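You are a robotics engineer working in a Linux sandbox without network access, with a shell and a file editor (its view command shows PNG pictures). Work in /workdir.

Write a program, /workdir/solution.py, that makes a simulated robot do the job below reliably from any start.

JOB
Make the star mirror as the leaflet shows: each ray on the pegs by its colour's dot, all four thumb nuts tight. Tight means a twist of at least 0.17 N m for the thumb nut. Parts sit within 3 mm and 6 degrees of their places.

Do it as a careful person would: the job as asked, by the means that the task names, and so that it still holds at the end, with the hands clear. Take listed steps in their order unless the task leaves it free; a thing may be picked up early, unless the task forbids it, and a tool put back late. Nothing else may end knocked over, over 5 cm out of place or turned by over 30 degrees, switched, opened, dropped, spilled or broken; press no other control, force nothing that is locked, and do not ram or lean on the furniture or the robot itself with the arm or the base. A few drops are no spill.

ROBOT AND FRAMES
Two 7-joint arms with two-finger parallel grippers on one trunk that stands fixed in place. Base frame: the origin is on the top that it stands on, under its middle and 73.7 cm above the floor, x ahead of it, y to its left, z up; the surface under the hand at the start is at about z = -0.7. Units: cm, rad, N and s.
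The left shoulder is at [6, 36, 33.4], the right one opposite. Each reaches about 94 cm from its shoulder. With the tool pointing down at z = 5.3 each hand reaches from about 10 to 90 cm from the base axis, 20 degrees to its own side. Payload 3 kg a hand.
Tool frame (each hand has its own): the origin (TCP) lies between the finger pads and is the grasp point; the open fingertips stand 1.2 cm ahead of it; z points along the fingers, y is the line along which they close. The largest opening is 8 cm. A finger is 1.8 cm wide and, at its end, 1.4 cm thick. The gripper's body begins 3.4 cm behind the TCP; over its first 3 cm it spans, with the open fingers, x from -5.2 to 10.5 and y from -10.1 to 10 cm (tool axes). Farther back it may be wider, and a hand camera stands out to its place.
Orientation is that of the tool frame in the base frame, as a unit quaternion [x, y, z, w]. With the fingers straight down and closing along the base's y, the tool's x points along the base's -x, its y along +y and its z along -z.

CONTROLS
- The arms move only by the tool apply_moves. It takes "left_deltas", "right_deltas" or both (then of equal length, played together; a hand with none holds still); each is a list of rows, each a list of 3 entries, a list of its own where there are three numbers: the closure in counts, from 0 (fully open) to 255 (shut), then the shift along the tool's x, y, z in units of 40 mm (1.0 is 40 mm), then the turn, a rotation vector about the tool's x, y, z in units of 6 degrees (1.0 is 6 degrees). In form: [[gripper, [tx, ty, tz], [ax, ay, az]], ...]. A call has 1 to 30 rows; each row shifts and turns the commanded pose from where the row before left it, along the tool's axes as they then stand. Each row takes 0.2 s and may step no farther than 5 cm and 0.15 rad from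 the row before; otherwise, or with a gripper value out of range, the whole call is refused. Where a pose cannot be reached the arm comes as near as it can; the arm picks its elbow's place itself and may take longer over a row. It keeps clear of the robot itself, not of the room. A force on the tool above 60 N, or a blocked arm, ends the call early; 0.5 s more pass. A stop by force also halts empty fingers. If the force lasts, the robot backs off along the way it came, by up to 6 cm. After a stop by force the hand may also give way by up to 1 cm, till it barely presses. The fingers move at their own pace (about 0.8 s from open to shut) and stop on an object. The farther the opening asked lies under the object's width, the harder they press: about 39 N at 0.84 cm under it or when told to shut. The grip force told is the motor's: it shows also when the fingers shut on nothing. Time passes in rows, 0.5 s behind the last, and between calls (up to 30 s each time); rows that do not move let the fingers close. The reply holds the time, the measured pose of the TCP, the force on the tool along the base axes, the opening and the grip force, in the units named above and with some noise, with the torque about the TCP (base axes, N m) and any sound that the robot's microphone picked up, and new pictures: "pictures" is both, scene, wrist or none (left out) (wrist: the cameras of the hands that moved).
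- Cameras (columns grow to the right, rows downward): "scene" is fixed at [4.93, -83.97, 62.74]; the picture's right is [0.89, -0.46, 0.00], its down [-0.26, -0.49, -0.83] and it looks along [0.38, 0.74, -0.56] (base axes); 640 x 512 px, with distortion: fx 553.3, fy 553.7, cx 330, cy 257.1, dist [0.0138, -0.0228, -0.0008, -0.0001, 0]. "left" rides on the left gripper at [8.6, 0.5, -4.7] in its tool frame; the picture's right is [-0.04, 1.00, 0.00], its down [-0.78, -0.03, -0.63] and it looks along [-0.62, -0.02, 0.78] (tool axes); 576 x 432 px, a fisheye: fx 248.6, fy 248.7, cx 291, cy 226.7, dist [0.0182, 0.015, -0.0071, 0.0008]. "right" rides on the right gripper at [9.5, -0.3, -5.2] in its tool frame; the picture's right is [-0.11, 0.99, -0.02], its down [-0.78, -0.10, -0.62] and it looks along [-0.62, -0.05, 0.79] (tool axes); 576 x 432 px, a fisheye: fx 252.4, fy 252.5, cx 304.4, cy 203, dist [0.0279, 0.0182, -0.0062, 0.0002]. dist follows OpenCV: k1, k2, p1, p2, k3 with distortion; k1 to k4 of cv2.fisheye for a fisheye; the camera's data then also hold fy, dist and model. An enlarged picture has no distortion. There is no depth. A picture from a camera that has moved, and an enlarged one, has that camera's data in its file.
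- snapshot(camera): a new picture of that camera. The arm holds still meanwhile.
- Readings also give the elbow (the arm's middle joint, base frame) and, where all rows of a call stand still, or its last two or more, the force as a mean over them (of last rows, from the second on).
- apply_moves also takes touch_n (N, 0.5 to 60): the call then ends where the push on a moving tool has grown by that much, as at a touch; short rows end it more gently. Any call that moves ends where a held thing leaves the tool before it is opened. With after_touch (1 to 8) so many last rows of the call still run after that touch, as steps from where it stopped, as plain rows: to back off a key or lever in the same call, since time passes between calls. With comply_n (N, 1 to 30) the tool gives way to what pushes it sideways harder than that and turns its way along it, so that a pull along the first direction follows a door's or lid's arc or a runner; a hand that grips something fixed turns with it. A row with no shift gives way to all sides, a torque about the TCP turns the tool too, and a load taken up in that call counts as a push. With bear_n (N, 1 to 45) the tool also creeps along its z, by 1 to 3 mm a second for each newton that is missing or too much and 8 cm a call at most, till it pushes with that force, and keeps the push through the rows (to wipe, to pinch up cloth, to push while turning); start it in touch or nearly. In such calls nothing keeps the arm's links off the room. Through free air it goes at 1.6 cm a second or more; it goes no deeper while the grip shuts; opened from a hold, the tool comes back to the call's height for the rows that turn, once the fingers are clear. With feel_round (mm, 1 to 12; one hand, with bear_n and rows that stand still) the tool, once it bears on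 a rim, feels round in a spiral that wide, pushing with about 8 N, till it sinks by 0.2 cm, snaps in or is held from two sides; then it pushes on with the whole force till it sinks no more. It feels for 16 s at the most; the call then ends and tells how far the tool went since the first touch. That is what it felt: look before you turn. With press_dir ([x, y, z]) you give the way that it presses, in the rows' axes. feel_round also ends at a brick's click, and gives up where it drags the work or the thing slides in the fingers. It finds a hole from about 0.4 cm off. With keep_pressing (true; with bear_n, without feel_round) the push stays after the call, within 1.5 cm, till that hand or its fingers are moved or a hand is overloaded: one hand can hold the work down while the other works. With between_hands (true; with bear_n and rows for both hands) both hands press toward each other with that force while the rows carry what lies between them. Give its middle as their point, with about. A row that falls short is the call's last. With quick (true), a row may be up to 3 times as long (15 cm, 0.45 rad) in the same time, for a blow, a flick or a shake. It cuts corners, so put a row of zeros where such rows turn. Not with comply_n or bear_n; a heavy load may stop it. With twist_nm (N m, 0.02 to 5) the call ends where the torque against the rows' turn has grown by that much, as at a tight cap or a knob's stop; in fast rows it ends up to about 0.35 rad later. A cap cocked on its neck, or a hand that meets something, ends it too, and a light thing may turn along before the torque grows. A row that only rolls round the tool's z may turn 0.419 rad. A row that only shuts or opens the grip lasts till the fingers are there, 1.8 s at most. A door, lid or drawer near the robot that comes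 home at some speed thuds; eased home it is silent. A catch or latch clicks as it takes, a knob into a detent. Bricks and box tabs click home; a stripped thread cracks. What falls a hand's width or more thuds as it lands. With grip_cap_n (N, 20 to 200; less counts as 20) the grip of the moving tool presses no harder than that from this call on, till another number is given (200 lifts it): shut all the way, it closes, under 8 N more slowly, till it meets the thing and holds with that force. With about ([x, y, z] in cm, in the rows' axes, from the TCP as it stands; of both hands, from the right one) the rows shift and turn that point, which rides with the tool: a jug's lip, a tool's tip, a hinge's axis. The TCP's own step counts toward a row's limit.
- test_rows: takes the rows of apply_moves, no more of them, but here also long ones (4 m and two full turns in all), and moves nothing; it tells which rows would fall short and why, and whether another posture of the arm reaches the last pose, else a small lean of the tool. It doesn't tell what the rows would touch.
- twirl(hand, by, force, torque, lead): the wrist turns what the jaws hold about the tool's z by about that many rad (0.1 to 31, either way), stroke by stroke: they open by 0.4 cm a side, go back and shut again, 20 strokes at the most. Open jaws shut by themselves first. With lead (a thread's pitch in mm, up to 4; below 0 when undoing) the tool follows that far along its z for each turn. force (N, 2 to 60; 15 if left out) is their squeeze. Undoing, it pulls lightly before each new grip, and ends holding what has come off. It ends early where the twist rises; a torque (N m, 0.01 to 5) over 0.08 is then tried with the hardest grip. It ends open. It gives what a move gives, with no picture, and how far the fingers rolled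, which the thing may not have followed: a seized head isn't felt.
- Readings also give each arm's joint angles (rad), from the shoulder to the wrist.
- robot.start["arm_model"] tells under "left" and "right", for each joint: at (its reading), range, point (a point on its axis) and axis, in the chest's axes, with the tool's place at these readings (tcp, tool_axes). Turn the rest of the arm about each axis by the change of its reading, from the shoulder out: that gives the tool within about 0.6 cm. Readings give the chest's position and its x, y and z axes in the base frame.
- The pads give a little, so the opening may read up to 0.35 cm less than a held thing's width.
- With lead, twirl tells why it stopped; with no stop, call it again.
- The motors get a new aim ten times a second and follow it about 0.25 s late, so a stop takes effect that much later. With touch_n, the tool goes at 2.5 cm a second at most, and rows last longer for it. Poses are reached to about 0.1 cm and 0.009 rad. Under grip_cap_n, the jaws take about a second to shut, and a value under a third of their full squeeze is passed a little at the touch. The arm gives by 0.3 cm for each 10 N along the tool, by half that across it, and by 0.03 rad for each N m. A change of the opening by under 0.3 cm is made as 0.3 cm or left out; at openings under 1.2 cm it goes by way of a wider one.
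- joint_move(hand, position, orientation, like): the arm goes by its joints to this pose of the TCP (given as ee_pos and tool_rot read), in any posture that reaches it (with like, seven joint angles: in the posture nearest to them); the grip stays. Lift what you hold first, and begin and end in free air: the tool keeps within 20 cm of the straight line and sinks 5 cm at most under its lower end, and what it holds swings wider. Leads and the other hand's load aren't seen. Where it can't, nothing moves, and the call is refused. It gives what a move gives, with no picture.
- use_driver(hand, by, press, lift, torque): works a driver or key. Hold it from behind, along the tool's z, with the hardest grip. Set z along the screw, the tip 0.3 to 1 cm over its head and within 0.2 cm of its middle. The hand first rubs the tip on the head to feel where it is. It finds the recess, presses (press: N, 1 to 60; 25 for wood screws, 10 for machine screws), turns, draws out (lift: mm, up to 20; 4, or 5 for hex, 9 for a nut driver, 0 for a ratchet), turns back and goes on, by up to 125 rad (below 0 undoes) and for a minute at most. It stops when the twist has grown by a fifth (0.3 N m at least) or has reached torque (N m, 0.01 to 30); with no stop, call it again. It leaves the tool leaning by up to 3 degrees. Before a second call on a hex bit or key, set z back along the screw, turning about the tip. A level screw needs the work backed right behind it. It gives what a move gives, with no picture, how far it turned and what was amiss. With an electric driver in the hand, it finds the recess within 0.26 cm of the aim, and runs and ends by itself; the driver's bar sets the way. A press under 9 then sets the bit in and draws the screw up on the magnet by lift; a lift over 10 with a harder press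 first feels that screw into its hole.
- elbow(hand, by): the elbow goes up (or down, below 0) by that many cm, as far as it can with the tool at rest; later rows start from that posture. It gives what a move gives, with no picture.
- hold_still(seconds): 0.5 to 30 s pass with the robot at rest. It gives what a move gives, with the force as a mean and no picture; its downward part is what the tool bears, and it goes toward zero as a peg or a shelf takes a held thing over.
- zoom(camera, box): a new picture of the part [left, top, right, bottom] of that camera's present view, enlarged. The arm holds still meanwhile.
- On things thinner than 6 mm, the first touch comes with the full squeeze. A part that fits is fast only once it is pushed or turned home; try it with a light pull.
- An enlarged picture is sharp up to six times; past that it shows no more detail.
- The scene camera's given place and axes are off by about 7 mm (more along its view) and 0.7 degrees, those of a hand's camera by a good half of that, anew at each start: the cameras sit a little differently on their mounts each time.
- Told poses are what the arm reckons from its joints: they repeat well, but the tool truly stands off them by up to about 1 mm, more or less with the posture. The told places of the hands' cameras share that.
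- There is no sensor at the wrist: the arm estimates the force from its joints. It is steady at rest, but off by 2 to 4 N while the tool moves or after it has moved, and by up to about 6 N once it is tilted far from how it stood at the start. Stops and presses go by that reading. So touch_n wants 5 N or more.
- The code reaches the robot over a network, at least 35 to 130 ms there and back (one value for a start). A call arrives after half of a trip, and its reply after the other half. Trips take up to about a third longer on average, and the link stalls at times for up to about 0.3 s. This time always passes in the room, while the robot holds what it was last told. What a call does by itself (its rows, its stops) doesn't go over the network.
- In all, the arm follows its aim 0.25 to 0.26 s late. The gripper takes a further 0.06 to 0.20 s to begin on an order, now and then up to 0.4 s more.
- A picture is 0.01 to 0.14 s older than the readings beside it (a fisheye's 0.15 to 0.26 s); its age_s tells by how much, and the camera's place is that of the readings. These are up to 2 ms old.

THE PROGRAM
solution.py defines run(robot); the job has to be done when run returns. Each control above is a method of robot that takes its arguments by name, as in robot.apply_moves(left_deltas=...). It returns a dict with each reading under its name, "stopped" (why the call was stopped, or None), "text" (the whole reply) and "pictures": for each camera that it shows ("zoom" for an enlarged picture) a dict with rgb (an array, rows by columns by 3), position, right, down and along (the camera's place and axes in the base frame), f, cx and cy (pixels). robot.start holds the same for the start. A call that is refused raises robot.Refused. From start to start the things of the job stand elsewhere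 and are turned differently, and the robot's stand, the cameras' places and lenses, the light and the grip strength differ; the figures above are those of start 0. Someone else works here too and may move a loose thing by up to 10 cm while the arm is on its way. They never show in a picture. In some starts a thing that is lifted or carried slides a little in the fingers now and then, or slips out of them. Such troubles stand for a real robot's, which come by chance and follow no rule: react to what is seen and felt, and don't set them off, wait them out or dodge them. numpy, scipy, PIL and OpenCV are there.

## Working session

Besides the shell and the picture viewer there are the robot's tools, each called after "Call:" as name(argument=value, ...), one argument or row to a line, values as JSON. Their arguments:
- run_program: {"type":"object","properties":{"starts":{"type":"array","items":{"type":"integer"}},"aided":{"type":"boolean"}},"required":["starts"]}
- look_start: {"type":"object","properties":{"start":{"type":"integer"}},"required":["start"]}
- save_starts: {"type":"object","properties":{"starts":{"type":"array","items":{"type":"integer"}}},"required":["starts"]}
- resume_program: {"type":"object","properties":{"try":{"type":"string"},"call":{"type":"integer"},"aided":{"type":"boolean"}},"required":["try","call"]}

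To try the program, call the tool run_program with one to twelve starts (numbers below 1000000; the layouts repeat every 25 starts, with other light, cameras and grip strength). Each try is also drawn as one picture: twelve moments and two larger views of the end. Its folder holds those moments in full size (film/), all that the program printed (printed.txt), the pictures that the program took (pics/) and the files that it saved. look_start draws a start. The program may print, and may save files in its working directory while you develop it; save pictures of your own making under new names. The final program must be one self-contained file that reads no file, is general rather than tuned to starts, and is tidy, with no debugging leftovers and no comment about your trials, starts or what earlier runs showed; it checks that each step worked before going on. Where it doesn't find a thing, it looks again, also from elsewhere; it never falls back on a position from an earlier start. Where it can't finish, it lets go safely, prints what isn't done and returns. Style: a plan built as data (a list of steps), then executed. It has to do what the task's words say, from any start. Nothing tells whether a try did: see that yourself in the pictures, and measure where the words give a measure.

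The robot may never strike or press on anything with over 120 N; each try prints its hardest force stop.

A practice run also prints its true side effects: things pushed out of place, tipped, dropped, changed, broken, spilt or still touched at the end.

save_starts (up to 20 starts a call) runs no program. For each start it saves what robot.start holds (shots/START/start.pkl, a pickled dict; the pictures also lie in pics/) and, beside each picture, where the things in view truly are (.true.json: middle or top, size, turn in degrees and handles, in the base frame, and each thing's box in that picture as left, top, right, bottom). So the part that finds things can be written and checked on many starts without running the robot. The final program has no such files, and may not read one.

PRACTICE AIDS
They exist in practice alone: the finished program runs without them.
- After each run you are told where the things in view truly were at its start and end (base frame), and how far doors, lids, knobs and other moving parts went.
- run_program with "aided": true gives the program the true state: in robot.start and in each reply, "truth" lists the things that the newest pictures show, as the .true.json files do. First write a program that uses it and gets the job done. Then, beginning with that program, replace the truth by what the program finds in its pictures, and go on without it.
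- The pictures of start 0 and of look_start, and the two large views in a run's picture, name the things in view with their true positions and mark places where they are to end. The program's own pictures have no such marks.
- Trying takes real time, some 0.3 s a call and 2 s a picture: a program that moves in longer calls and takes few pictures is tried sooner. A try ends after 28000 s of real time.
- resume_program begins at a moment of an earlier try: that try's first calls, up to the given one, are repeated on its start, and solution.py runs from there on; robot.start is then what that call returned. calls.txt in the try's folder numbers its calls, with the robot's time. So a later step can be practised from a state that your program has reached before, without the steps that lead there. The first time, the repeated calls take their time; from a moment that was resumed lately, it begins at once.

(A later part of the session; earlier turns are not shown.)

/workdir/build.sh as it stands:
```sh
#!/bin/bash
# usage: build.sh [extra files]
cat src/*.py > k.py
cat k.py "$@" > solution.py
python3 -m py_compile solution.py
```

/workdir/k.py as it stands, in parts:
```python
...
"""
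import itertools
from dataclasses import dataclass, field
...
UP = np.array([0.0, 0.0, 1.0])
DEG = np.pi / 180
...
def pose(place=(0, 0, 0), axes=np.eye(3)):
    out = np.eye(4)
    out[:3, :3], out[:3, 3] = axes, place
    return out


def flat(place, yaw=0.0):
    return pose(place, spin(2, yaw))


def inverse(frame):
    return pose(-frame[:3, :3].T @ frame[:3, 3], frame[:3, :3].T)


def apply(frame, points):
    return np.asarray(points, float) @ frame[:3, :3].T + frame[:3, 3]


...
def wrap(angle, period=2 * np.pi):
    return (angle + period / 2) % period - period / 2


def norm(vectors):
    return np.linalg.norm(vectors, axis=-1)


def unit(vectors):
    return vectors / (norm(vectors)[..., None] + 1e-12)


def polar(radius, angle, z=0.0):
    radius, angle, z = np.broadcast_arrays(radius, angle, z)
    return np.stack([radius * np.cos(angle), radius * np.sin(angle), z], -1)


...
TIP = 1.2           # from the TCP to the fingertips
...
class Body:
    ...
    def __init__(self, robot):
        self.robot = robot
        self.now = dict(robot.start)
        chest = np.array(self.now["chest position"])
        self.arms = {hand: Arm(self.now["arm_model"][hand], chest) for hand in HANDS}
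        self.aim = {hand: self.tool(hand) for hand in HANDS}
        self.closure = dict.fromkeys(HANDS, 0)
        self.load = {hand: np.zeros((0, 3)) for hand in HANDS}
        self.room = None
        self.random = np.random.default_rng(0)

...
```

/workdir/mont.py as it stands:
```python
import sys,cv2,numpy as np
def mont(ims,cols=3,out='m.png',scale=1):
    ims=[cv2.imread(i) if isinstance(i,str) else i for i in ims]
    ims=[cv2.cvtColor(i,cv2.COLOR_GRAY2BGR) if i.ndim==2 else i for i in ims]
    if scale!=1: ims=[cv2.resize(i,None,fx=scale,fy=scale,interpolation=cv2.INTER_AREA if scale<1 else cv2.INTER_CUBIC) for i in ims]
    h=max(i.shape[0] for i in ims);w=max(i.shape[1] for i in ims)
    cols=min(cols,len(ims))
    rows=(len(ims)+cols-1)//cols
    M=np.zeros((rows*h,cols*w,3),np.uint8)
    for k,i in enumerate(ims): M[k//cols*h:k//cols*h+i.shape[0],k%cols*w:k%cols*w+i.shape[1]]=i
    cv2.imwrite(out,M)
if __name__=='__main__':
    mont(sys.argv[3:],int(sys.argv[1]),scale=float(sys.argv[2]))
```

Call:
run_program(
  starts=[25,26,28,4,7,8,9,36],
  aided=true,
)

```text
start 25: the program ran to its end; ended at 140 s after 151 calls; force stops 0; side effects: none; picture: runs/010_start25/film.png
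truly, at the start (base frame, cm): forked ray middle [28.1, 21.5, 1.1], turned 15.0 degrees; forked ray middle [31.0, -22.4, 1.1], turned -166.0 degrees; forked ray middle [45.6, -29.4, 1.1], turned 16.0 degrees; forked ray middle [44.6, -21.1, 1.1], turned -1.0 degrees; forked ray middle [28.0, 14.0, 1.1], turned 10.0 degrees; forked ray middle [41.9, 22.5, 1.1], turned 15.0 degrees; forked ray middle [42.8, 14.8, 1.1], turned 170.0 degrees; forked ray middle [31.9, -29.9, 1.1], turned -174.0 degrees; hanger strap middle [41.4, 31.8, 1.1], turned 68.0 degrees; round mirror middle [27.0, -41.5, 0.9], turned -39.0 degrees; clamp ring middle [46.4, -38.0, 1.2], turned -102.0 degrees; thumb nut middle [24.6, 34.9, 0.8], turned -161.0 degrees; thumb nut middle [31.5, 30.2, 0.8], turned -47.0 degrees; thumb nut middle [28.6, 39.1, -0.1], turned 166.0 degrees; leaflet middle [64.8, -1.3, 13.5], turned -87.0 degrees; eight-sided backboard middle [36.8, -3.8, 1.6], turned -86.0 degrees
truly, at the end (base frame, cm): forked ray middle [28.1, 21.5, 1.1], turned 15.0 degrees; forked ray middle [31.0, -22.4, 1.1], turned -166.0 degrees; forked ray middle [45.6, -29.4, 1.1], turned 16.0 degrees; forked ray middle [44.6, -21.1, 1.1], turned -1.0 degrees; forked ray middle [28.0, 14.0, 1.1], turned 10.0 degrees; forked ray middle [41.9, 22.5, 1.1], turned 15.0 degrees; forked ray middle [42.8, 14.8, 1.1], turned 170.0 degrees; forked ray middle [31.9, -29.9, 1.1], turned -174.0 degrees; hanger strap middle [41.4, 31.8, 1.1], turned 68.0 degrees; round mirror middle [27.0, -41.5, 0.9], turned -39.0 degrees; clamp ring middle [46.4, -38.0, 1.2], turned -102.0 degrees; thumb nut middle [10.0, 25.3, -0.1], turned 132.0 degrees; thumb nut middle [24.6, 34.9, 0.8], turned -161.0 degrees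; thumb nut middle [31.5, 30.2, 0.8], turned -47.0 degrees; thumb nut middle [28.6, 39.1, -0.1], turned 166.0 degrees

start 26: the program ran to its end; ended at 151 s after 160 calls; force stops 0; side effects: none; picture: runs/010_start26/film.png
truly, at the start (base frame, cm): forked ray middle [31.8, 38.3, 1.4], turned 175.0 degrees; forked ray middle [30.7, 30.4, 1.4], turned -16.0 degrees; forked ray middle [43.2, -16.8, 1.4], turned 1.0 degrees; forked ray middle [29.6, -8.3, 1.4], turned 8.0 degrees; forked ray middle [44.6, -8.3, 1.4], turned 5.0 degrees; forked ray middle [45.9, 29.1, 1.4], turned 16.0 degrees; forked ray middle [45.9, 37.7, 1.4], turned 173.0 degrees; forked ray middle [29.7, -16.8, 1.4], turned -177.0 degrees; hanger strap middle [46.8, 48.3, 1.4], turned 73.0 degrees; round mirror middle [23.3, -23.6, 1.2], turned -174.0 degrees; clamp ring middle [43.4, -26.4, 1.5], turned 81.0 degrees; thumb nut middle [29.2, 44.0, 1.1], turned 55.0 degrees; thumb nut middle [24.8, 56.4, 0.2], turned -1.0 degrees; thumb nut middle [32.8, 44.9, 1.1], turned -145.0 degrees; thumb nut middle [45.9, 55.4, 0.2], turned 134.0 degrees; leaflet middle [65.1, 10.0, 11.9], turned -92.0 degrees
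truly, at the end (base frame, cm): forked ray middle [31.8, 38.3, 1.4], turned 175.0 degrees; forked ray middle [30.7, 30.4, 1.4], turned -16.0 degrees; forked ray middle [43.2, -16.8, 1.4], turned 1.0 degrees; forked ray middle [29.6, -8.3, 1.4], turned 8.0 degrees; forked ray middle [44.6, -8.3, 1.4], turned 5.0 degrees; forked ray middle [45.9, 29.1, 1.4], turned 16.0 degrees; forked ray middle [45.9, 37.7, 1.4], turned 173.0 degrees; forked ray middle [29.7, -16.8, 1.4], turned -177.0 degrees; hanger strap middle [46.8, 48.3, 1.4], turned 73.0 degrees; round mirror middle [23.3, -23.6, 1.2], turned -174.0 degrees; clamp ring middle [43.4, -26.4, 1.5], turned 81.0 degrees; thumb nut middle [29.2, 44.0, 1.1], turned 55.0 degrees; thumb nut middle [24.8, 56.4, 0.2], turned -1.0 degrees; thumb nut middle [32.8, 44.9, 1.1], turned -145.0 degrees; thumb nut middle [45.9, 55.4, 0.2], turned 134.0 degrees

start 28: the program ran to its end; ended at 152 s after 157 calls; force stops 0; side effects: none; picture: runs/010_start28/film.png
truly, at the start (base frame, cm): forked ray middle [30.5, 46.4, 1.6], turned 170.0 degrees; forked ray middle [44.0, -0.9, 1.6], turned -7.0 degrees; forked ray middle [29.2, -0.6, 1.6], turned -168.0 degrees; forked ray middle [43.1, -9.5, 1.6], turned 6.0 degrees; forked ray middle [30.6, 37.5, 1.6], turned 3.0 degrees; forked ray middle [45.0, 45.5, 1.6], turned -2.0 degrees; forked ray middle [44.8, 37.7, 1.6], turned -10.0 degrees; forked ray middle [28.6, -8.8, 1.6], turned 177.0 degrees; hanger strap middle [46.1, 55.5, 1.6], turned -102.0 degrees; round mirror middle [21.3, -20.7, 1.4], turned 67.0 degrees; clamp ring middle [43.6, -19.0, 1.7], turned 72.0 degrees; thumb nut middle [18.2, 53.0, 0.3], turned -128.0 degrees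; thumb nut middle [23.8, 59.3, 1.2], turned -92.0 degrees; thumb nut middle [33.5, 55.7, 1.2], turned -61.0 degrees; thumb nut middle [45.2, 63.6, 0.3], turned 141.0 degrees; leaflet middle [63.3, 13.7, 12.2], turned -91.0 degrees
truly, at the end (base frame, cm): forked ray middle [30.5, 46.4, 1.6], turned 170.0 degrees; forked ray middle [44.0, -0.9, 1.6], turned -7.0 degrees; forked ray middle [29.2, -0.6, 1.6], turned -168.0 degrees; forked ray middle [43.1, -9.5, 1.6], turned 6.0 degrees; forked ray middle [30.6, 37.5, 1.6], turned 3.0 degrees; forked ray middle [45.0, 45.5, 1.6], turned -2.0 degrees; forked ray middle [44.8, 37.7, 1.6], turned -10.0 degrees; forked ray middle [28.6, -8.8, 1.6], turned 177.0 degrees; hanger strap middle [46.1, 55.5, 1.6], turned -102.0 degrees; round mirror middle [21.3, -20.7, 1.4], turned 67.0 degrees; clamp ring middle [43.6, -19.0, 1.7], turned 72.0 degrees; thumb nut middle [18.2, 53.0, 0.3], turned -128.0 degrees; thumb nut middle [23.8, 59.3, 1.2], turned -92.0 degrees; thumb nut middle [33.5, 55.7, 1.2], turned -61.0 degrees; thumb nut middle [45.2, 63.6, 0.3], turned 141.0 degrees

start 4: the program ran to its end; ended at 146 s after 160 calls; force stops 0; side effects: none; picture: runs/010_start4/film.png
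truly, at the start (base frame, cm): forked ray middle [33.7, 22.7, 1.6], turned -5.0 degrees; forked ray middle [34.7, 30.9, 1.6], turned -14.0 degrees; forked ray middle [48.2, 21.1, 1.6], turned 5.0 degrees; forked ray middle [29.1, -13.9, 1.6], turned -24.0 degrees; forked ray middle [49.5, 29.5, 1.6], turned 159.0 degrees; forked ray middle [27.9, -22.1, 1.6], turned 168.0 degrees; forked ray middle [42.2, -23.9, 1.6], turned -1.0 degrees; forked ray middle [42.8, -15.9, 1.6], turned -8.0 degrees; hanger strap middle [51.1, 39.2, 1.6], turned -70.0 degrees; round mirror middle [27.6, -34.5, 1.5], turned -120.0 degrees; clamp ring middle [40.8, -34.0, 1.7], turned -107.0 degrees; thumb nut middle [31.2, 39.9, 1.3], turned 88.0 degrees; thumb nut middle [36.3, 41.4, 1.3], turned -161.0 degrees; thumb nut middle [38.7, 36.0, 1.3], turned -40.0 degrees; thumb nut middle [53.1, 46.9, 0.4], turned -80.0 degrees; leaflet middle [65.2, -4.1, 13.5], turned -98.0 degrees
truly, at the end (base frame, cm): forked ray middle [33.7, 22.7, 1.6], turned -5.0 degrees; forked ray middle [34.7, 30.9, 1.6], turned -14.0 degrees; forked ray middle [48.2, 21.1, 1.6], turned 5.0 degrees; forked ray middle [29.1, -13.9, 1.6], turned -24.0 degrees; forked ray middle [49.5, 29.5, 1.6], turned 159.0 degrees; forked ray middle [27.9, -22.1, 1.6], turned 168.0 degrees; forked ray middle [42.2, -23.9, 1.6], turned -1.0 degrees; forked ray middle [42.8, -15.9, 1.6], turned -8.0 degrees; hanger strap middle [51.1, 39.2, 1.6], turned -70.0 degrees; round mirror middle [27.6, -34.5, 1.5], turned -120.0 degrees; clamp ring middle [40.8, -34.0, 1.7], turned -107.0 degrees; thumb nut middle [31.2, 39.9, 1.3], turned 88.0 degrees; thumb nut middle [36.3, 41.4, 1.3], turned -161.0 degrees; thumb nut middle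 [38.7, 36.0, 1.3], turned -40.0 degrees; thumb nut middle [53.1, 46.9, 0.4], turned -80.0 degrees

start 7: the program ran to its end; ended at 166 s after 163 calls; force stops 0; side effects: none; picture: runs/010_start7/film.png
truly, at the start (base frame, cm): forked ray middle [29.5, -0.8, 1.0], turned 180.0 degrees; forked ray middle [21.6, 43.3, 1.0], turned 10.0 degrees; forked ray middle [43.5, 1.8, 1.0], turned -160.0 degrees; forked ray middle [44.6, -6.2, 1.0], turned -158.0 degrees; forked ray middle [37.4, 37.2, 1.0], turned -166.0 degrees; forked ray middle [36.2, 45.6, 1.0], turned -169.0 degrees; forked ray middle [30.6, -8.5, 1.0], turned 10.0 degrees; forked ray middle [23.3, 34.9, 1.0], turned -153.0 degrees; hanger strap middle [34.5, 54.4, 1.0], turned 114.0 degrees; round mirror middle [26.9, -19.3, 0.8], turned -141.0 degrees; clamp ring middle [46.8, -15.4, 1.1], turned 97.0 degrees; thumb nut middle [14.4, 49.0, 0.7], turned -154.0 degrees; thumb nut middle [17.8, 60.2, -0.1], turned 175.0 degrees; thumb nut middle [24.4, 54.7, 0.7], turned -136.0 degrees; thumb nut middle [31.0, 58.7, 0.7], turned 18.0 degrees; leaflet middle [60.3, 23.2, 12.7], turned -80.0 degrees
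truly, at the end (base frame, cm): forked ray middle [29.5, -0.8, 1.0], turned 180.0 degrees; forked ray middle [21.6, 43.3, 1.0], turned 10.0 degrees; forked ray middle [43.5, 1.8, 1.0], turned -160.0 degrees; forked ray middle [44.6, -6.2, 1.0], turned -158.0 degrees; forked ray middle [37.4, 37.2, 1.0], turned -166.0 degrees; forked ray middle [36.2, 45.6, 1.0], turned -169.0 degrees; forked ray middle [30.6, -8.5, 1.0], turned 10.0 degrees; forked ray middle [23.3, 34.9, 1.0], turned -153.0 degrees; hanger strap middle [34.5, 54.4, 1.0], turned 114.0 degrees; round mirror middle [26.9, -19.3, 0.8], turned -141.0 degrees; clamp ring middle [46.8, -15.4, 1.1], turned 97.0 degrees; thumb nut middle [14.4, 49.0, 0.7], turned -154.0 degrees; thumb nut middle [17.8, 60.2, -0.1], turned 175.0 degrees; thumb nut middle [24.4, 54.7, 0.7], turned -136.0 degrees; thumb nut middle [31.0, 58.7, 0.7], turned 18.0 degrees; leaflet middle [60.3, 23.2, 12.7], turned -80.0 degrees

start 8: the program ran to its end; ended at 150 s after 159 calls; force stops 0; side effects: none; picture: runs/010_start8/film.png
truly, at the start (base frame, cm): forked ray middle [24.8, 41.8, 1.2], turned 177.0 degrees; forked ray middle [23.7, 49.6, 1.2], turned 178.0 degrees; forked ray middle [39.0, 42.6, 1.2], turned 168.0 degrees; forked ray middle [27.4, -5.1, 1.2], turned -1.0 degrees; forked ray middle [39.0, 50.8, 1.2], turned -3.0 degrees; forked ray middle [41.8, -4.1, 1.2], turned 175.0 degrees; forked ray middle [27.2, 3.3, 1.2], turned 179.0 degrees; forked ray middle [41.3, 4.0, 1.2], turned -178.0 degrees; hanger strap middle [38.7, 60.4, 1.2], turned -119.0 degrees; round mirror middle [18.0, -14.9, 0.7], turned -85.0 degrees; clamp ring middle [42.9, -13.4, 1.3], turned -94.0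 degrees; thumb nut middle [17.3, 55.3, 0.8], turned -121.0 degrees; thumb nut middle [16.7, 62.2, 0.8], turned 150.0 degrees; thumb nut middle [27.0, 55.8, 0.8], turned -71.0 degrees; thumb nut middle [30.7, 65.3, 0.8], turned -156.0 degrees; leaflet middle [60.6, 32.3, 12.5], turned -88.0 degrees
truly, at the end (base frame, cm): forked ray middle [24.8, 41.8, 1.2], turned 177.0 degrees; forked ray middle [23.7, 49.6, 1.2], turned 178.0 degrees; forked ray middle [39.0, 42.6, 1.2], turned 168.0 degrees; forked ray middle [27.4, -5.1, 1.2], turned -1.0 degrees; forked ray middle [39.0, 50.8, 1.2], turned -3.0 degrees; forked ray middle [41.8, -4.1, 1.2], turned 175.0 degrees; forked ray middle [27.2, 3.3, 1.2], turned 179.0 degrees; forked ray middle [41.3, 4.0, 1.2], turned -178.0 degrees; hanger strap middle [38.7, 60.4, 1.2], turned -119.0 degrees; round mirror middle [18.0, -14.9, 0.7], turned -85.0 degrees; clamp ring middle [42.9, -13.4, 1.3], turned -94.0 degrees; thumb nut middle [17.3, 55.3, 0.8], turned -121.0 degrees; thumb nut middle [16.7, 62.2, 0.8], turned 150.0 degrees; thumb nut middle [27.0, 55.8, 0.8], turned -71.0 degrees; thumb nut middle [30.7, 65.3, 0.8], turned -156.0 degrees; leaflet middle [60.6, 32.3, 12.5], turned -88.0 degrees

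start 9: the program ran to its end; ended at 155 s after 160 calls; force stops 0; side effects: none; picture: runs/010_start9/film.png
truly, at the start (base frame, cm): forked ray middle [46.2, 24.6, 1.6], turned 168.0 degrees; forked ray middle [27.9, -17.2, 1.6], turned 162.0 degrees; forked ray middle [31.4, 18.9, 1.6], turned 173.0 degrees; forked ray middle [41.4, -18.9, 1.6], turned -176.0 degrees; forked ray middle [41.2, -26.2, 1.6], turned -3.0 degrees; forked ray middle [32.2, 26.6, 1.6], turned 176.0 degrees; forked ray middle [45.9, 16.9, 1.6], turned 10.0 degrees; forked ray middle [27.5, -25.5, 1.6], turned 12.0 degrees; hanger strap middle [47.4, 34.4, 1.6], turned 89.0 degrees; round mirror middle [25.0, -43.9, 0.6], turned -163.0 degrees; clamp ring middle [40.0, -36.1, 1.7], turned -99.0 degrees; thumb nut middle [32.2, 35.8, 1.3], turned -37.0 degrees; thumb nut middle [36.2, 45.2, 0.5], turned -109.0 degrees; thumb nut middle [35.4, 32.8, 1.3], turned -98.0 degrees; thumb nut middle [41.8, 38.6, 1.3], turned 90.0 degrees; leaflet middle [64.7, -3.1, 13.2], turned -96.0 degrees
truly, at the end (base frame, cm): forked ray middle [46.2, 24.6, 1.6], turned 168.0 degrees; forked ray middle [27.9, -17.2, 1.6], turned 162.0 degrees; forked ray middle [31.4, 18.9, 1.6], turned 173.0 degrees; forked ray middle [41.4, -18.9, 1.6], turned -176.0 degrees; forked ray middle [41.2, -26.2, 1.6], turned -3.0 degrees; forked ray middle [32.2, 26.6, 1.6], turned 176.0 degrees; forked ray middle [45.9, 16.9, 1.6], turned 10.0 degrees; forked ray middle [27.5, -25.5, 1.6], turned 12.0 degrees; hanger strap middle [47.4, 34.4, 1.6], turned 89.0 degrees; round mirror middle [25.0, -43.9, 0.6], turned -163.0 degrees; clamp ring middle [40.0, -36.1, 1.7], turned -99.0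 degrees; thumb nut middle [32.2, 35.8, 1.3], turned -37.0 degrees; thumb nut middle [36.2, 45.2, 0.5], turned -109.0 degrees; thumb nut middle [35.4, 32.8, 1.3], turned -98.0 degrees; thumb nut middle [41.8, 38.6, 1.3], turned 90.0 degrees

start 36: the program ran to its end; ended at 147 s after 156 calls; force stops 0; side effects: none; picture: runs/010_start36/film.png
truly, at the start (base frame, cm): forked ray middle [38.0, 41.9, 1.1], turned 161.0 degrees; forked ray middle [49.6, 30.4, 1.1], turned -10.0 degrees; forked ray middle [27.3, -2.9, 1.1], turned 178.0 degrees; forked ray middle [35.6, 34.2, 1.1], turned -9.0 degrees; forked ray middle [39.1, -14.5, 1.1], turned 160.0 degrees; forked ray middle [51.2, 38.5, 1.1], turned 161.0 degrees; forked ray middle [41.1, -5.4, 1.1], turned -20.0 degrees; forked ray middle [25.3, -11.1, 1.1], turned 3.0 degrees; hanger strap middle [54.7, 48.3, 1.1], turned -125.0 degrees; round mirror middle [16.8, -25.5, 0.7], turned 173.0 degrees; clamp ring middle [36.8, -23.3, 1.2], turned 71.0 degrees; thumb nut middle [31.2, 47.6, 0.7], turned -125.0 degrees; thumb nut middle [35.3, 61.3, -0.1], turned -20.0 degrees; thumb nut middle [44.3, 45.0, 0.7], turned 13.0 degrees; thumb nut middle [45.4, 54.2, 0.7], turned 100.0 degrees; leaflet middle [65.3, 1.3, 13.4], turned -104.0 degrees
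truly, at the end (base frame, cm): forked ray middle [38.0, 41.9, 1.1], turned 161.0 degrees; forked ray middle [49.6, 30.4, 1.1], turned -10.0 degrees; forked ray middle [27.3, -2.9, 1.1], turned 178.0 degrees; forked ray middle [35.6, 34.2, 1.1], turned -9.0 degrees; forked ray middle [39.1, -14.5, 1.1], turned 160.0 degrees; forked ray middle [51.2, 38.5, 1.1], turned 161.0 degrees; forked ray middle [41.1, -5.4, 1.1], turned -20.0 degrees; forked ray middle [25.3, -11.1, 1.1], turned 3.0 degrees; hanger strap middle [54.7, 48.3, 1.1], turned -125.0 degrees; round mirror middle [16.8, -25.5, 0.7], turned 173.0 degrees; clamp ring middle [36.8, -23.3, 1.2], turned 71.0 degrees; thumb nut middle [31.2, 47.6, 0.7], turned -125.0 degrees; thumb nut middle [35.3, 61.3, -0.1], turned -20.0 degrees; thumb nut middle [44.3, 45.0, 0.7], turned 13.0 degrees; thumb nut middle [45.4, 54.2, 0.7], turned 100.0 degrees
```

```bash
cd /workdir; grep -E "UNREACH|TROUB|refus|Error|finds no" runs/010*/log.txt | cut -c1-330; cat > data.py <<'E'
import pickle,glob,cv2,numpy as np
RUNS=sorted(glob.glob('runs/009_*')+glob.glob('runs/010_*'))
def load(run):
    L=pickle.load(open(run+'/log.pkl','rb'))
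    for e in L:
        if 'pic' in e: e['pic']['rgb']=cv2.imdecode(e['pic']['rgb'],1)
    return L
E
python3 - <<'E'
from data import *
from mont import mont
ims=[]
for r in RUNS:
    L=load(r); ims.append([e for e in L if e['tag']=='look'][1]['pic']['rgb'][...,::-1])
ims+=[e['pic']['rgb'][...,::-1] for e in L if e['tag']=='look_snap']
mont(ims,4,scale=.8)
E
```

```text
runs/010_start25/log.txt:UNREACH nut [10.  25.3 -0.1]
runs/010_start28/log.txt:the right arm finds no clear way to [37. 18. 22.]
runs/010_start36/log.txt:the right arm finds no clear way to [38. 14. 21.]
runs/010_start8/log.txt:the right arm finds no clear way to [33. 23. 21.]
```

View /workdir/m.png

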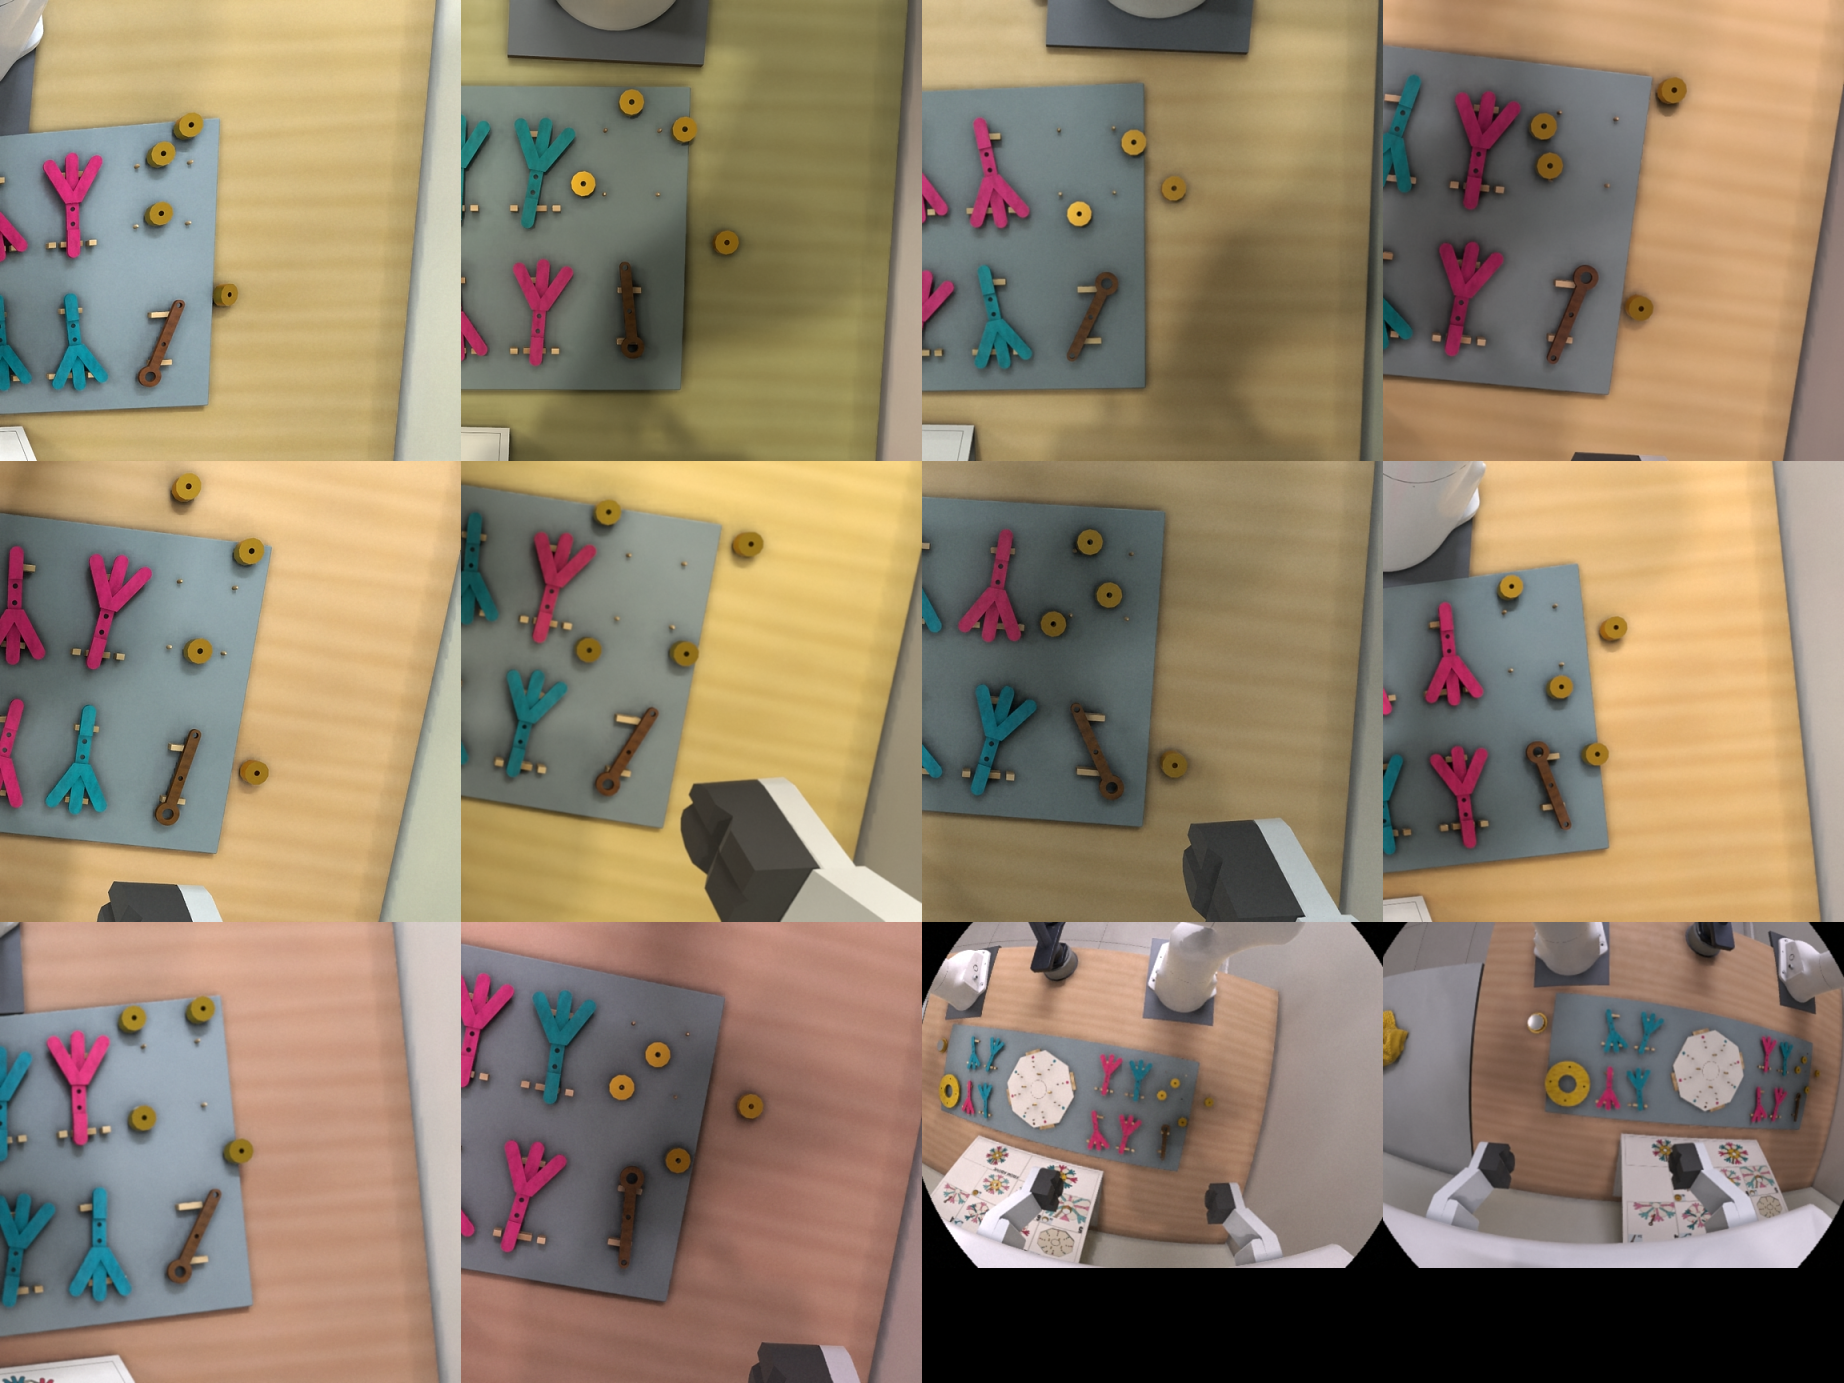

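```bash
cd /workdir; python3 - <<'E'
from data import *
from mont import mont
ims=[];n=[]
for r in RUNS:
    L=load(r); ims+=[e['pic']['rgb'][...,::-1] for e in L if e['tag']=='mirror']
    N=sorted([e for e in L if e['tag']=='nut'],key=lambda e:e['true']['centre'][2])
    n+=[e['pic']['rgb'][...,::-1] for e in N[:2]]
mont(ims+n,8,scale=.42)
E
```

```text
(no output)
```

View /workdir/m.png

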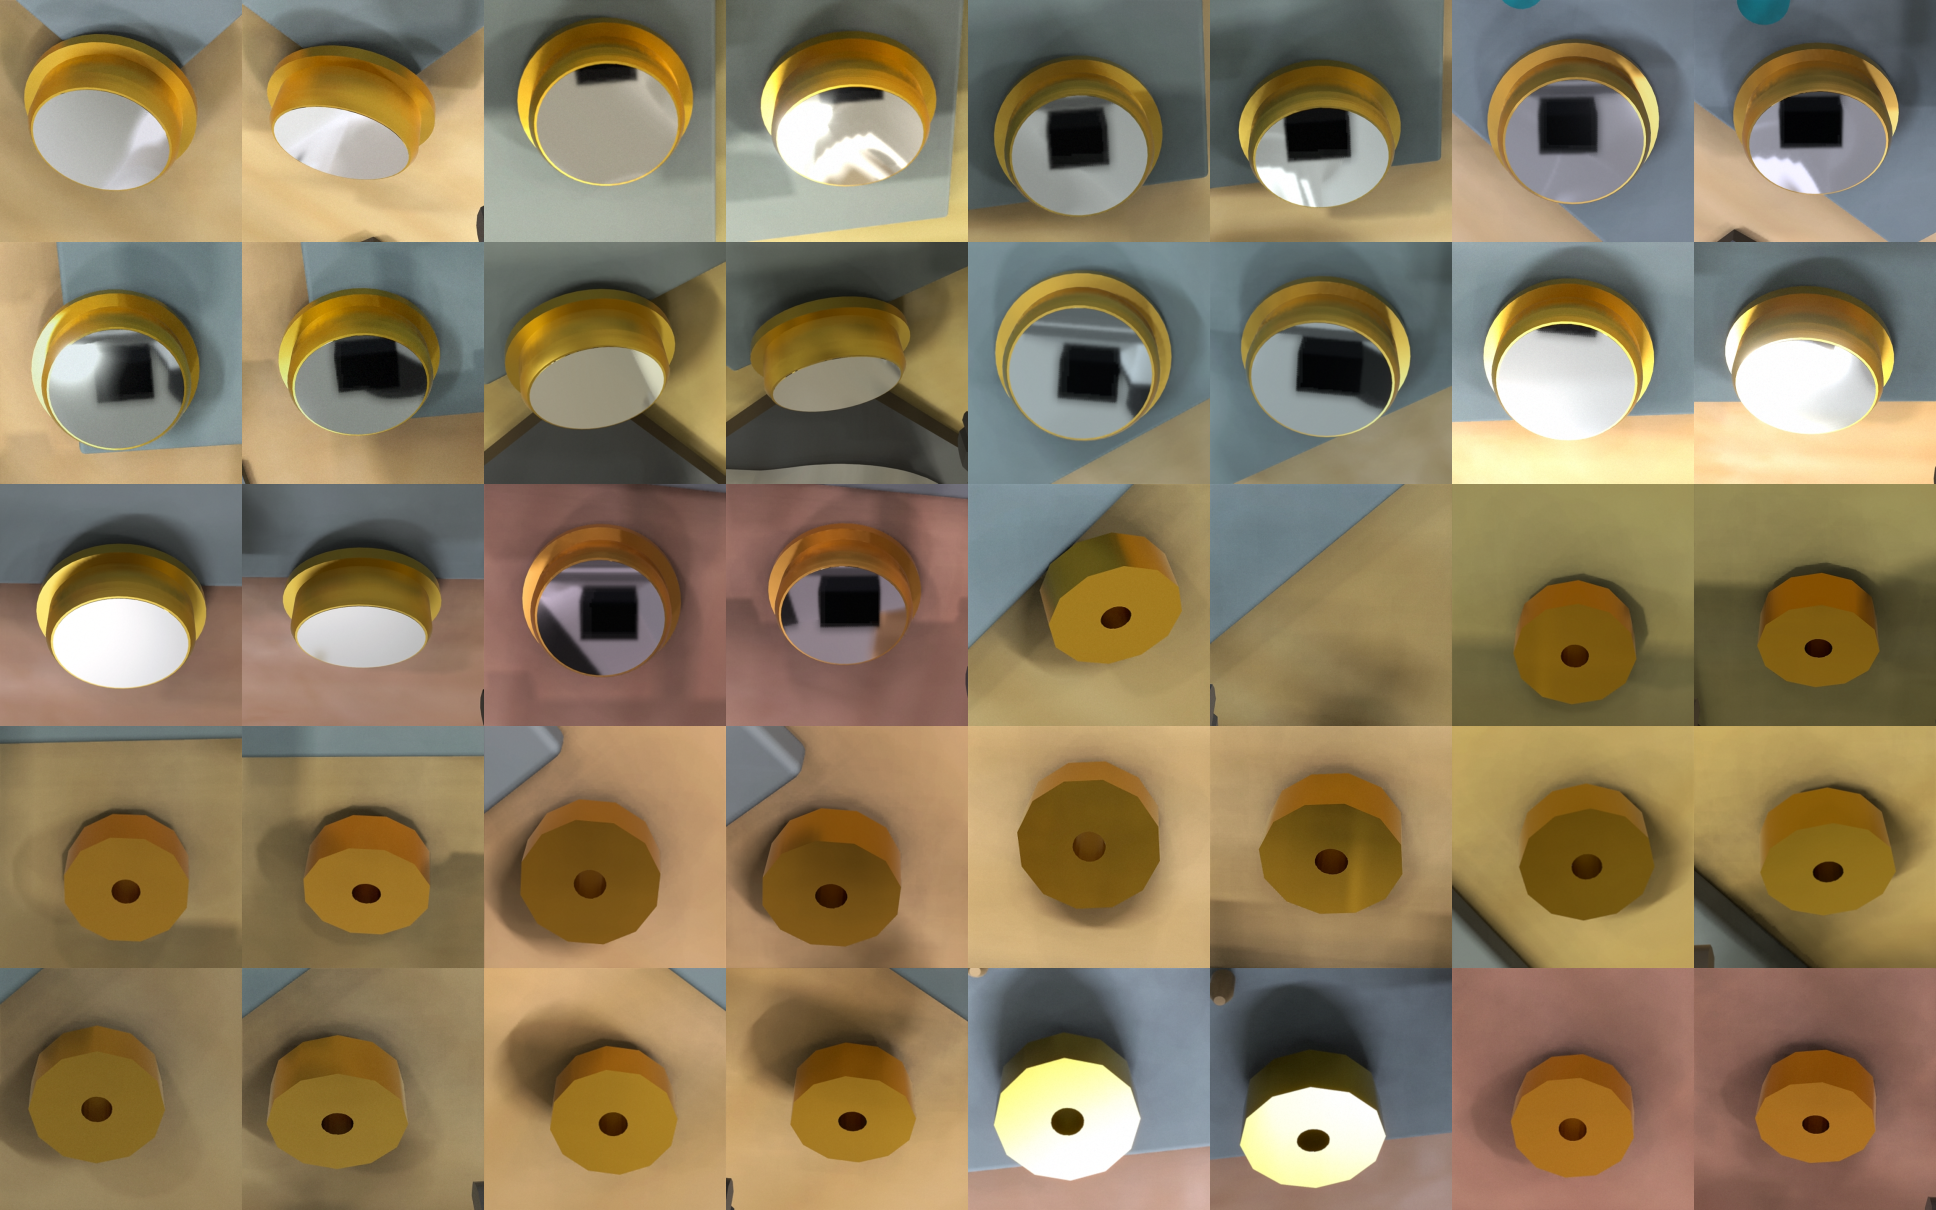

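```bash
cd /workdir; cat > src/d_shape.py <<'E'
# ---------------------------------------------------------------- shapes

def disc(radius, centre=(0, 0)):
    return lambda p: norm(p - centre[:2]) - radius


def stick(start, end, radius):
    start, run = np.array(start, float), np.subtract(end, start)
    return lambda p: norm(p - start - np.clip((p - start) @ run / (run @ run), 0, 1)[..., None] * run) - radius


def polygon(sides, radius):
    """A regular polygon with a corner on the x axis."""
    pitch = 2 * np.pi / sides
    return lambda p: (norm(p) * np.cos(np.arctan2(p[..., 1], p[..., 0]) % pitch - pitch / 2)
                      - radius * np.cos(pitch / 2))


def beyond(x, side):
    return lambda p: side * (x - p[..., 0])


def joined(*outlines):
    return lambda p: np.minimum.reduce([outline(p) for outline in outlines])


def without(outline, *cuts):
    return lambda p: np.maximum.reduce([outline(p)] + [-cut(p) for cut in cuts])


def trace(outline, low, high, spacing):
    """Points on an outline (a signed distance function) and their outward normals."""
    def slope(p):
        return unit(np.stack([outline(p + d) - outline(p - d) for d in 1e-4 * np.eye(2)], -1))

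    axes = [np.arange(a - spacing, b + spacing, spacing) for a, b in zip(low, high)]
    points = np.stack(np.meshgrid(*axes), -1).reshape(-1, 2)
    points = points[np.abs(outline(points)) < spacing / 2]
    points -= outline(points)[:, None] * slope(points)
    normals = slope(points)
    along = 0.03 * normals[:, ::-1] * (1, -1)
    smooth = np.abs([outline(points + along), outline(points - along)]).max(0) < 0.005
    return points[smooth], normals[smooth]


def box_span(starts, ways, low, high):
    """Where rays enter and leave a box."""
    ways = np.where(np.abs(ways) < 1e-9, 1e-9, ways)
    a, b = (low - starts) / ways, (high - starts) / ways
    return np.maximum(np.minimum(a, b).max(-1), 0), np.maximum(a, b).min(-1)


class Shape:
    """A solid made of flat layers (bottom, top, outline), with printed marks at height 0."""

    def __init__(self, low, high, layers, marks=(), spacing=0.12, traced=None):
        self.low = np.array([*low, min(layer[0] for layer in layers)])
        self.high = np.array([*high, max(layer[1] for layer in layers)])
        self.cell = max(self.high[0] - self.low[0], 3) / 1100
        grid = np.stack(np.meshgrid(*[np.arange(a, b + self.cell, self.cell) for a, b in zip(low, high)],
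                                    indexing="ij"), -1)
        self.under, self.over = np.full(grid.shape[:2], np.inf), np.full(grid.shape[:2], -np.inf)
        for bottom, top, outline in layers:
            inside = outline(grid) < 0
            self.under[inside] = np.minimum(self.under[inside], bottom)
            self.over[inside] = np.maximum(self.over[inside], top)
        edges = []
        for bottom, top, outline in layers[:traced]:
            points, normals = (np.pad(x, ((0, 0), (0, 1))) for x in trace(outline, low, high, spacing))
            for z, side in ((top, 1), (bottom, -1)):
                at, across = points + z * UP, 0.025 * (normals - side * UP)
                sharp = ~self.holds(at + across) & ~self.holds(at - across)
                edges.append(np.c_[at, normals, np.full(len(at), side)][sharp])
        for outline in marks:
            points, normals = (np.pad(x, ((0, 0), (0, 1))) for x in trace(outline, low, high, spacing))
            edges.append(np.c_[points, normals, np.ones(len(points))])
        edges = np.concatenate(edges)
        self.points, self.normals, self.sides = edges[:, :3], edges[:, 3:6], edges[:, 6]

    def scaled(self, by):
        other = copy.copy(self)
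        for name in ("low", "high", "cell", "under", "over", "points"):
            setattr(other, name, getattr(self, name) * by)
        return other

    @property
    def middle(self):
        return (self.low + self.high) / 2

    @property
    def radius(self):
        return (self.high[0] - self.low[0]) / 2

    def cells(self, points):
        index = np.rint((points[..., :2] - self.low[:2]) / self.cell).astype(int)
        return tuple(np.moveaxis(np.clip(index, 0, np.array(self.over.shape) - 1), -1, 0))

    def holds(self, points):
        cells = self.cells(points)
        return (self.under[cells] < points[..., 2]) & (points[..., 2] < self.over[cells])

    def stops(self, starts, ways, length=np.inf):
        """Which rays run into the solid."""
        enter, leave = box_span(starts, ways, self.low, self.high)
        leave = np.minimum(leave, length)
        hit = enter < leave
        steps = enter[hit, None] + (leave - enter)[hit, None] * np.linspace(0.05, 1, 24) ** 1.5
        hit[hit] = self.holds(starts[hit, None] + steps[..., None] * ways[hit, None]).any(1)
        return hit


E
cat > src/f_vision.py <<'E'
# ---------------------------------------------------------------- seeing

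HUES = {"pink": (336, 22), "teal": (186, 26), "brown": (22, 16), "yellow": (43, 19)}


class View:
    """A hand camera's picture, with the poses of the camera and of the tool that carries it."""

    def __init__(self, picture, camera, width):
        self.rgb = picture["rgb"].astype(np.float32)
        self.focal = np.array([picture["f"], picture.get("fy", picture["f"])])
        self.centre = np.array([picture["cx"], picture["cy"]])
        self.fisheye = picture.get("dist")
        self.camera, self.width = camera, width
        self.tool = camera.told(picture) @ inverse(camera.told_mount)
        self.soft = cv2.GaussianBlur(self.rgb, (0, 0), 0.7)
        self.tints = {}

    @property
    def frame(self):
        return self.tool @ self.camera.mount

    def pixels(self, seen):
        """Pixels of points given in the camera's axes."""
        if self.fisheye is None:
            return self.centre + self.focal * seen[..., :2] / np.maximum(seen[..., 2:], 0.1)
        angle = np.arctan2(norm(seen[..., :2]), seen[..., 2])
        angle = angle * np.polyval([*self.fisheye[::-1], 1], angle ** 2)
        return self.centre + self.focal * angle[..., None] * unit(seen[..., :2])

    def project(self, points):
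        return self.pixels(apply(inverse(self.frame), points))

    def shows(self, pixels, margin=3):
        inside = ((pixels > margin) & (pixels < np.array(self.rgb.shape[1::-1]) - 1 - margin)).all(-1)
        return inside if self.fisheye is None else inside & (norm(pixels - self.centre) < 265)

    def magnification(self, point):
        """Pixels to the cm, across the line of sight."""
        return norm(self.project(point + 0.1 * self.frame[:3, 0]) - self.project(point)) / 0.1

    @staticmethod
    def sample(image, pixels):
        return cv2.remap(image, np.clip(pixels, -9, 9999).astype(np.float32), None, cv2.INTER_LINEAR,
                         borderMode=cv2.BORDER_REPLICATE)

    def tint(self, colour):
        """How strongly each pixel shows a colour, from 0 to 1."""
        if colour not in self.tints:
            hue, depth, value = cv2.split(cv2.cvtColor(self.soft / self.camera.white + 2, cv2.COLOR_RGB2HSV))
            if colour == "white":
                self.tints[colour] = (1 - depth) * value / np.percentile(value, 98)
            else:
                middle, spread = HUES[colour]
                self.tints[colour] = depth * np.clip((spread + 8 - np.abs(wrap(hue - middle, 360))) / 8, 0, 1)
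        return self.tints[colour]

    def behind_hand(self, points):
        """Which points the gripper hides."""
        starts = apply(inverse(self.tool), points)
        ways, half = self.camera.mount[:3, 3] - starts, self.width / 2
        hidden = np.less(*box_span(starts, ways, (-3.3, -10.5, -12), (3.3, 10.5, -3.2)))
        for side in ((1, 1, 1), (1, -1, 1)):
            for low, high in (((-1.0, half - 0.08, -0.9), (1.0, half + 1.6, TIP + 0.1)),
                              ((-1.2, half + 0.4, -3.4), (1.2, half + 2.9, -0.3))):
                hidden |= np.less(*box_span(starts * side, ways * side, low, high))
        return hidden

    def outline(self, shape, frame, others=(), every=1):
        """The edge points of a shape that are in sight: points, pixels, normals, which are its rim."""
        points, normals, sides = shape.points[::every], shape.normals[::every], shape.sides[::every]
        eye = self.frame[:3, 3]
        starts = points + 1.5 * shape.cell * (normals + sides[:, None] * UP)
        ways = apply(inverse(frame), eye) - starts
        clear = ~shape.stops(starts, ways)
        rim = ((ways * normals).sum(1) > 0) != (ways[:, 2] * sides > 0)
        rim &= ~shape.stops(starts, -ways)
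        outward = apply(frame, starts)
        clear &= ~self.behind_hand(outward)
        for other, other_frame in others:
            local = apply(inverse(other_frame), outward)
            clear &= ~other.stops(local, apply(inverse(other_frame), eye) - local, 1)
        pixels = self.project(apply(frame, points))
        along = self.project(apply(frame, points + 0.01 * np.cross(UP, normals))) - pixels
        across = unit(along[:, ::-1] * (1, -1))
        across *= np.where((across * (self.project(outward) - pixels)).sum(1) < 0, -1, 1)[:, None]
        clear &= self.shows(pixels)
        return points[clear], pixels[clear], across[clear], rim[clear]

    def edges(self, kind, frame, reach, others=()):
        """Pairs a thing's edge points with the picture's edges up to reach (cm) beside them."""
        points, pixels, across, rim = self.outline(kind.shape, frame, others)
        if not kind.creases:
            points, pixels, across, rim = points[rim], pixels[rim], across[rim], rim[rim]
        if not len(points):
            return Edges(self, points, pixels, across, np.zeros(0))
        span = np.clip(reach * self.magnification(apply(frame, kind.shape.middle)), 2.5, 40)
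        offsets = np.arange(-np.ceil(span) - 3, np.ceil(span) + 3.1, 0.5)
        line = pixels[:, None] + offsets[:, None] * across[:, None]
        along = (across[:, ::-1] * (1, -1))[:, None]
        profile = np.mean([self.sample(self.soft, line + k * along) for k in (-2, -1, 0, 1, 2)], 0)
        slope = norm(np.roll(profile, -2, 1) - np.roll(profile, 2, 1))
        strength = slope ** 2 / (slope ** 2 + (4 + 0.06 * profile.max(-1)) ** 2)
        tint = self.sample(self.tint(kind.colour), line)
        fall = np.clip((np.roll(tint, 5, 1) - np.roll(tint, -5, 1)) / 0.15, 0.4 if kind.creases else 0, 1)
        strength *= np.where(rim[:, None], fall, 0.8)
        before, after = np.roll(slope, 1, 1), np.roll(slope, -1, 1)
        strength *= (slope > before) & (slope >= after) & (np.abs(offsets) <= span)
        pick = np.arange(len(points)), np.argmax(strength * np.exp(-(offsets / span) ** 2), 1)
        fine = 0.25 * (after - before)[pick] / np.maximum((2 * slope - before - after)[pick], 1e-6)
        found = pixels + (offsets[pick[1]] + np.clip(fine, -0.3, 0.3))[:, None] * across
        return Edges(self, points, found, across, np.where(strength[pick] > 0.12, strength[pick], 0))


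@dataclass
class Edges:
    view: View
    points: np.ndarray
    pixels: np.ndarray
    across: np.ndarray
    weights: np.ndarray

    def misses(self, seen_as, scale=1.0):
        """How many pixels each edge is off, for a pose of the thing in the camera's axes."""
        return ((self.view.pixels(apply(seen_as, self.points * scale)) - self.pixels) * self.across).sum(1)

    def costs(self, seen_as, slack, scale=1.0):
        misses = self.misses(seen_as, scale) / slack
        return np.sign(misses) * np.sqrt(self.weights * np.log1p(misses ** 2))


class Camera:
    """A hand camera, whose told mount and colour cast are corrected on the backboard."""

    def __init__(self, picture, tool):
        self.told_mount = inverse(tool) @ self.told(picture)
        self.mount = self.told_mount
        self.white = np.ones(3, np.float32)

    @staticmethod
    def told(picture):
        axes = np.array([picture["right"], picture["down"], picture["along"]]).T
        return pose(picture["position"], Rotation.from_matrix(axes).as_matrix())


E
sed -i 's/^import itertools/import copy\nimport itertools/' src/a_head.py
cat > src/e_kit.py <<'E'
# ---------------------------------------------------------------- the kit

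@dataclass
class Kind:
    name: str
    colour: str
    shape: Shape
    creases: bool = False
E
./build.sh; cat > geo.py <<'E'
from k import *
from data import *
from mont import mont
def views(run):
    L=load(run); cams={}
    for e in L:
        if 'pic' in e:
            if e['hand'] not in cams: cams[e['hand']]=Camera(e['pic'],e['tool'])
            e['v']=View(e['pic'],cams[e['hand']],e['width'])
    return L,cams
def top(v,frame,half,res,img=None):
    a=np.arange(-half,half+1e-6,res); X,Y=np.meshgrid(a,a)
    return v.sample(v.rgb if img is None else img,v.project(apply(frame,np.stack([X,-Y,0*X],-1))))
def draw(v,shape,frame,others=(),z=2):
    im=cv2.resize(v.rgb[...,::-1].astype('u1'),None,fx=z,fy=z,interpolation=cv2.INTER_CUBIC)
    _,px,_,rim=v.outline(shape,frame,others)
    for p,r in zip(px,rim): cv2.circle(im,tuple(np.rint((p+.5)*z-.5).astype(int)),1,(0,255,0) if r else (255,0,0),-1)
    return im
def board(rd=8.72,dr=.42,rb=9.0,br=.36,c0=2.4,c1=2.5):
    A=(np.arange(8)+.5)*np.pi/4
    return Shape((-10.6,-10.6),(10.6,10.6),[(-.8,0,polygon(8,10.5))],[joined(*[disc(dr,p) for p in polar(rd,A)],disc(br,(rb,0))),without(disc(c1),disc(c0))],.2)
E
python3 - <<'E'
from geo import *
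import time
L,cams=views('runs/010_start7')
t=time.time(); K=Kind('b','white',board().scaled(1.015),True); print(time.time()-t)
B=flat((33.1,18.3,.95),10*DEG)
V=[e['v'] for e in L if e['tag']=='cal' and e['hand']=='right']
mont([draw(v,K.shape,B,z=1) for v in V]+[draw([e['v'] for e in L if e['tag']=='cal_snap'][0],K.shape,B,z=1)],3)
E
```

```text
0.1168067455291748
```

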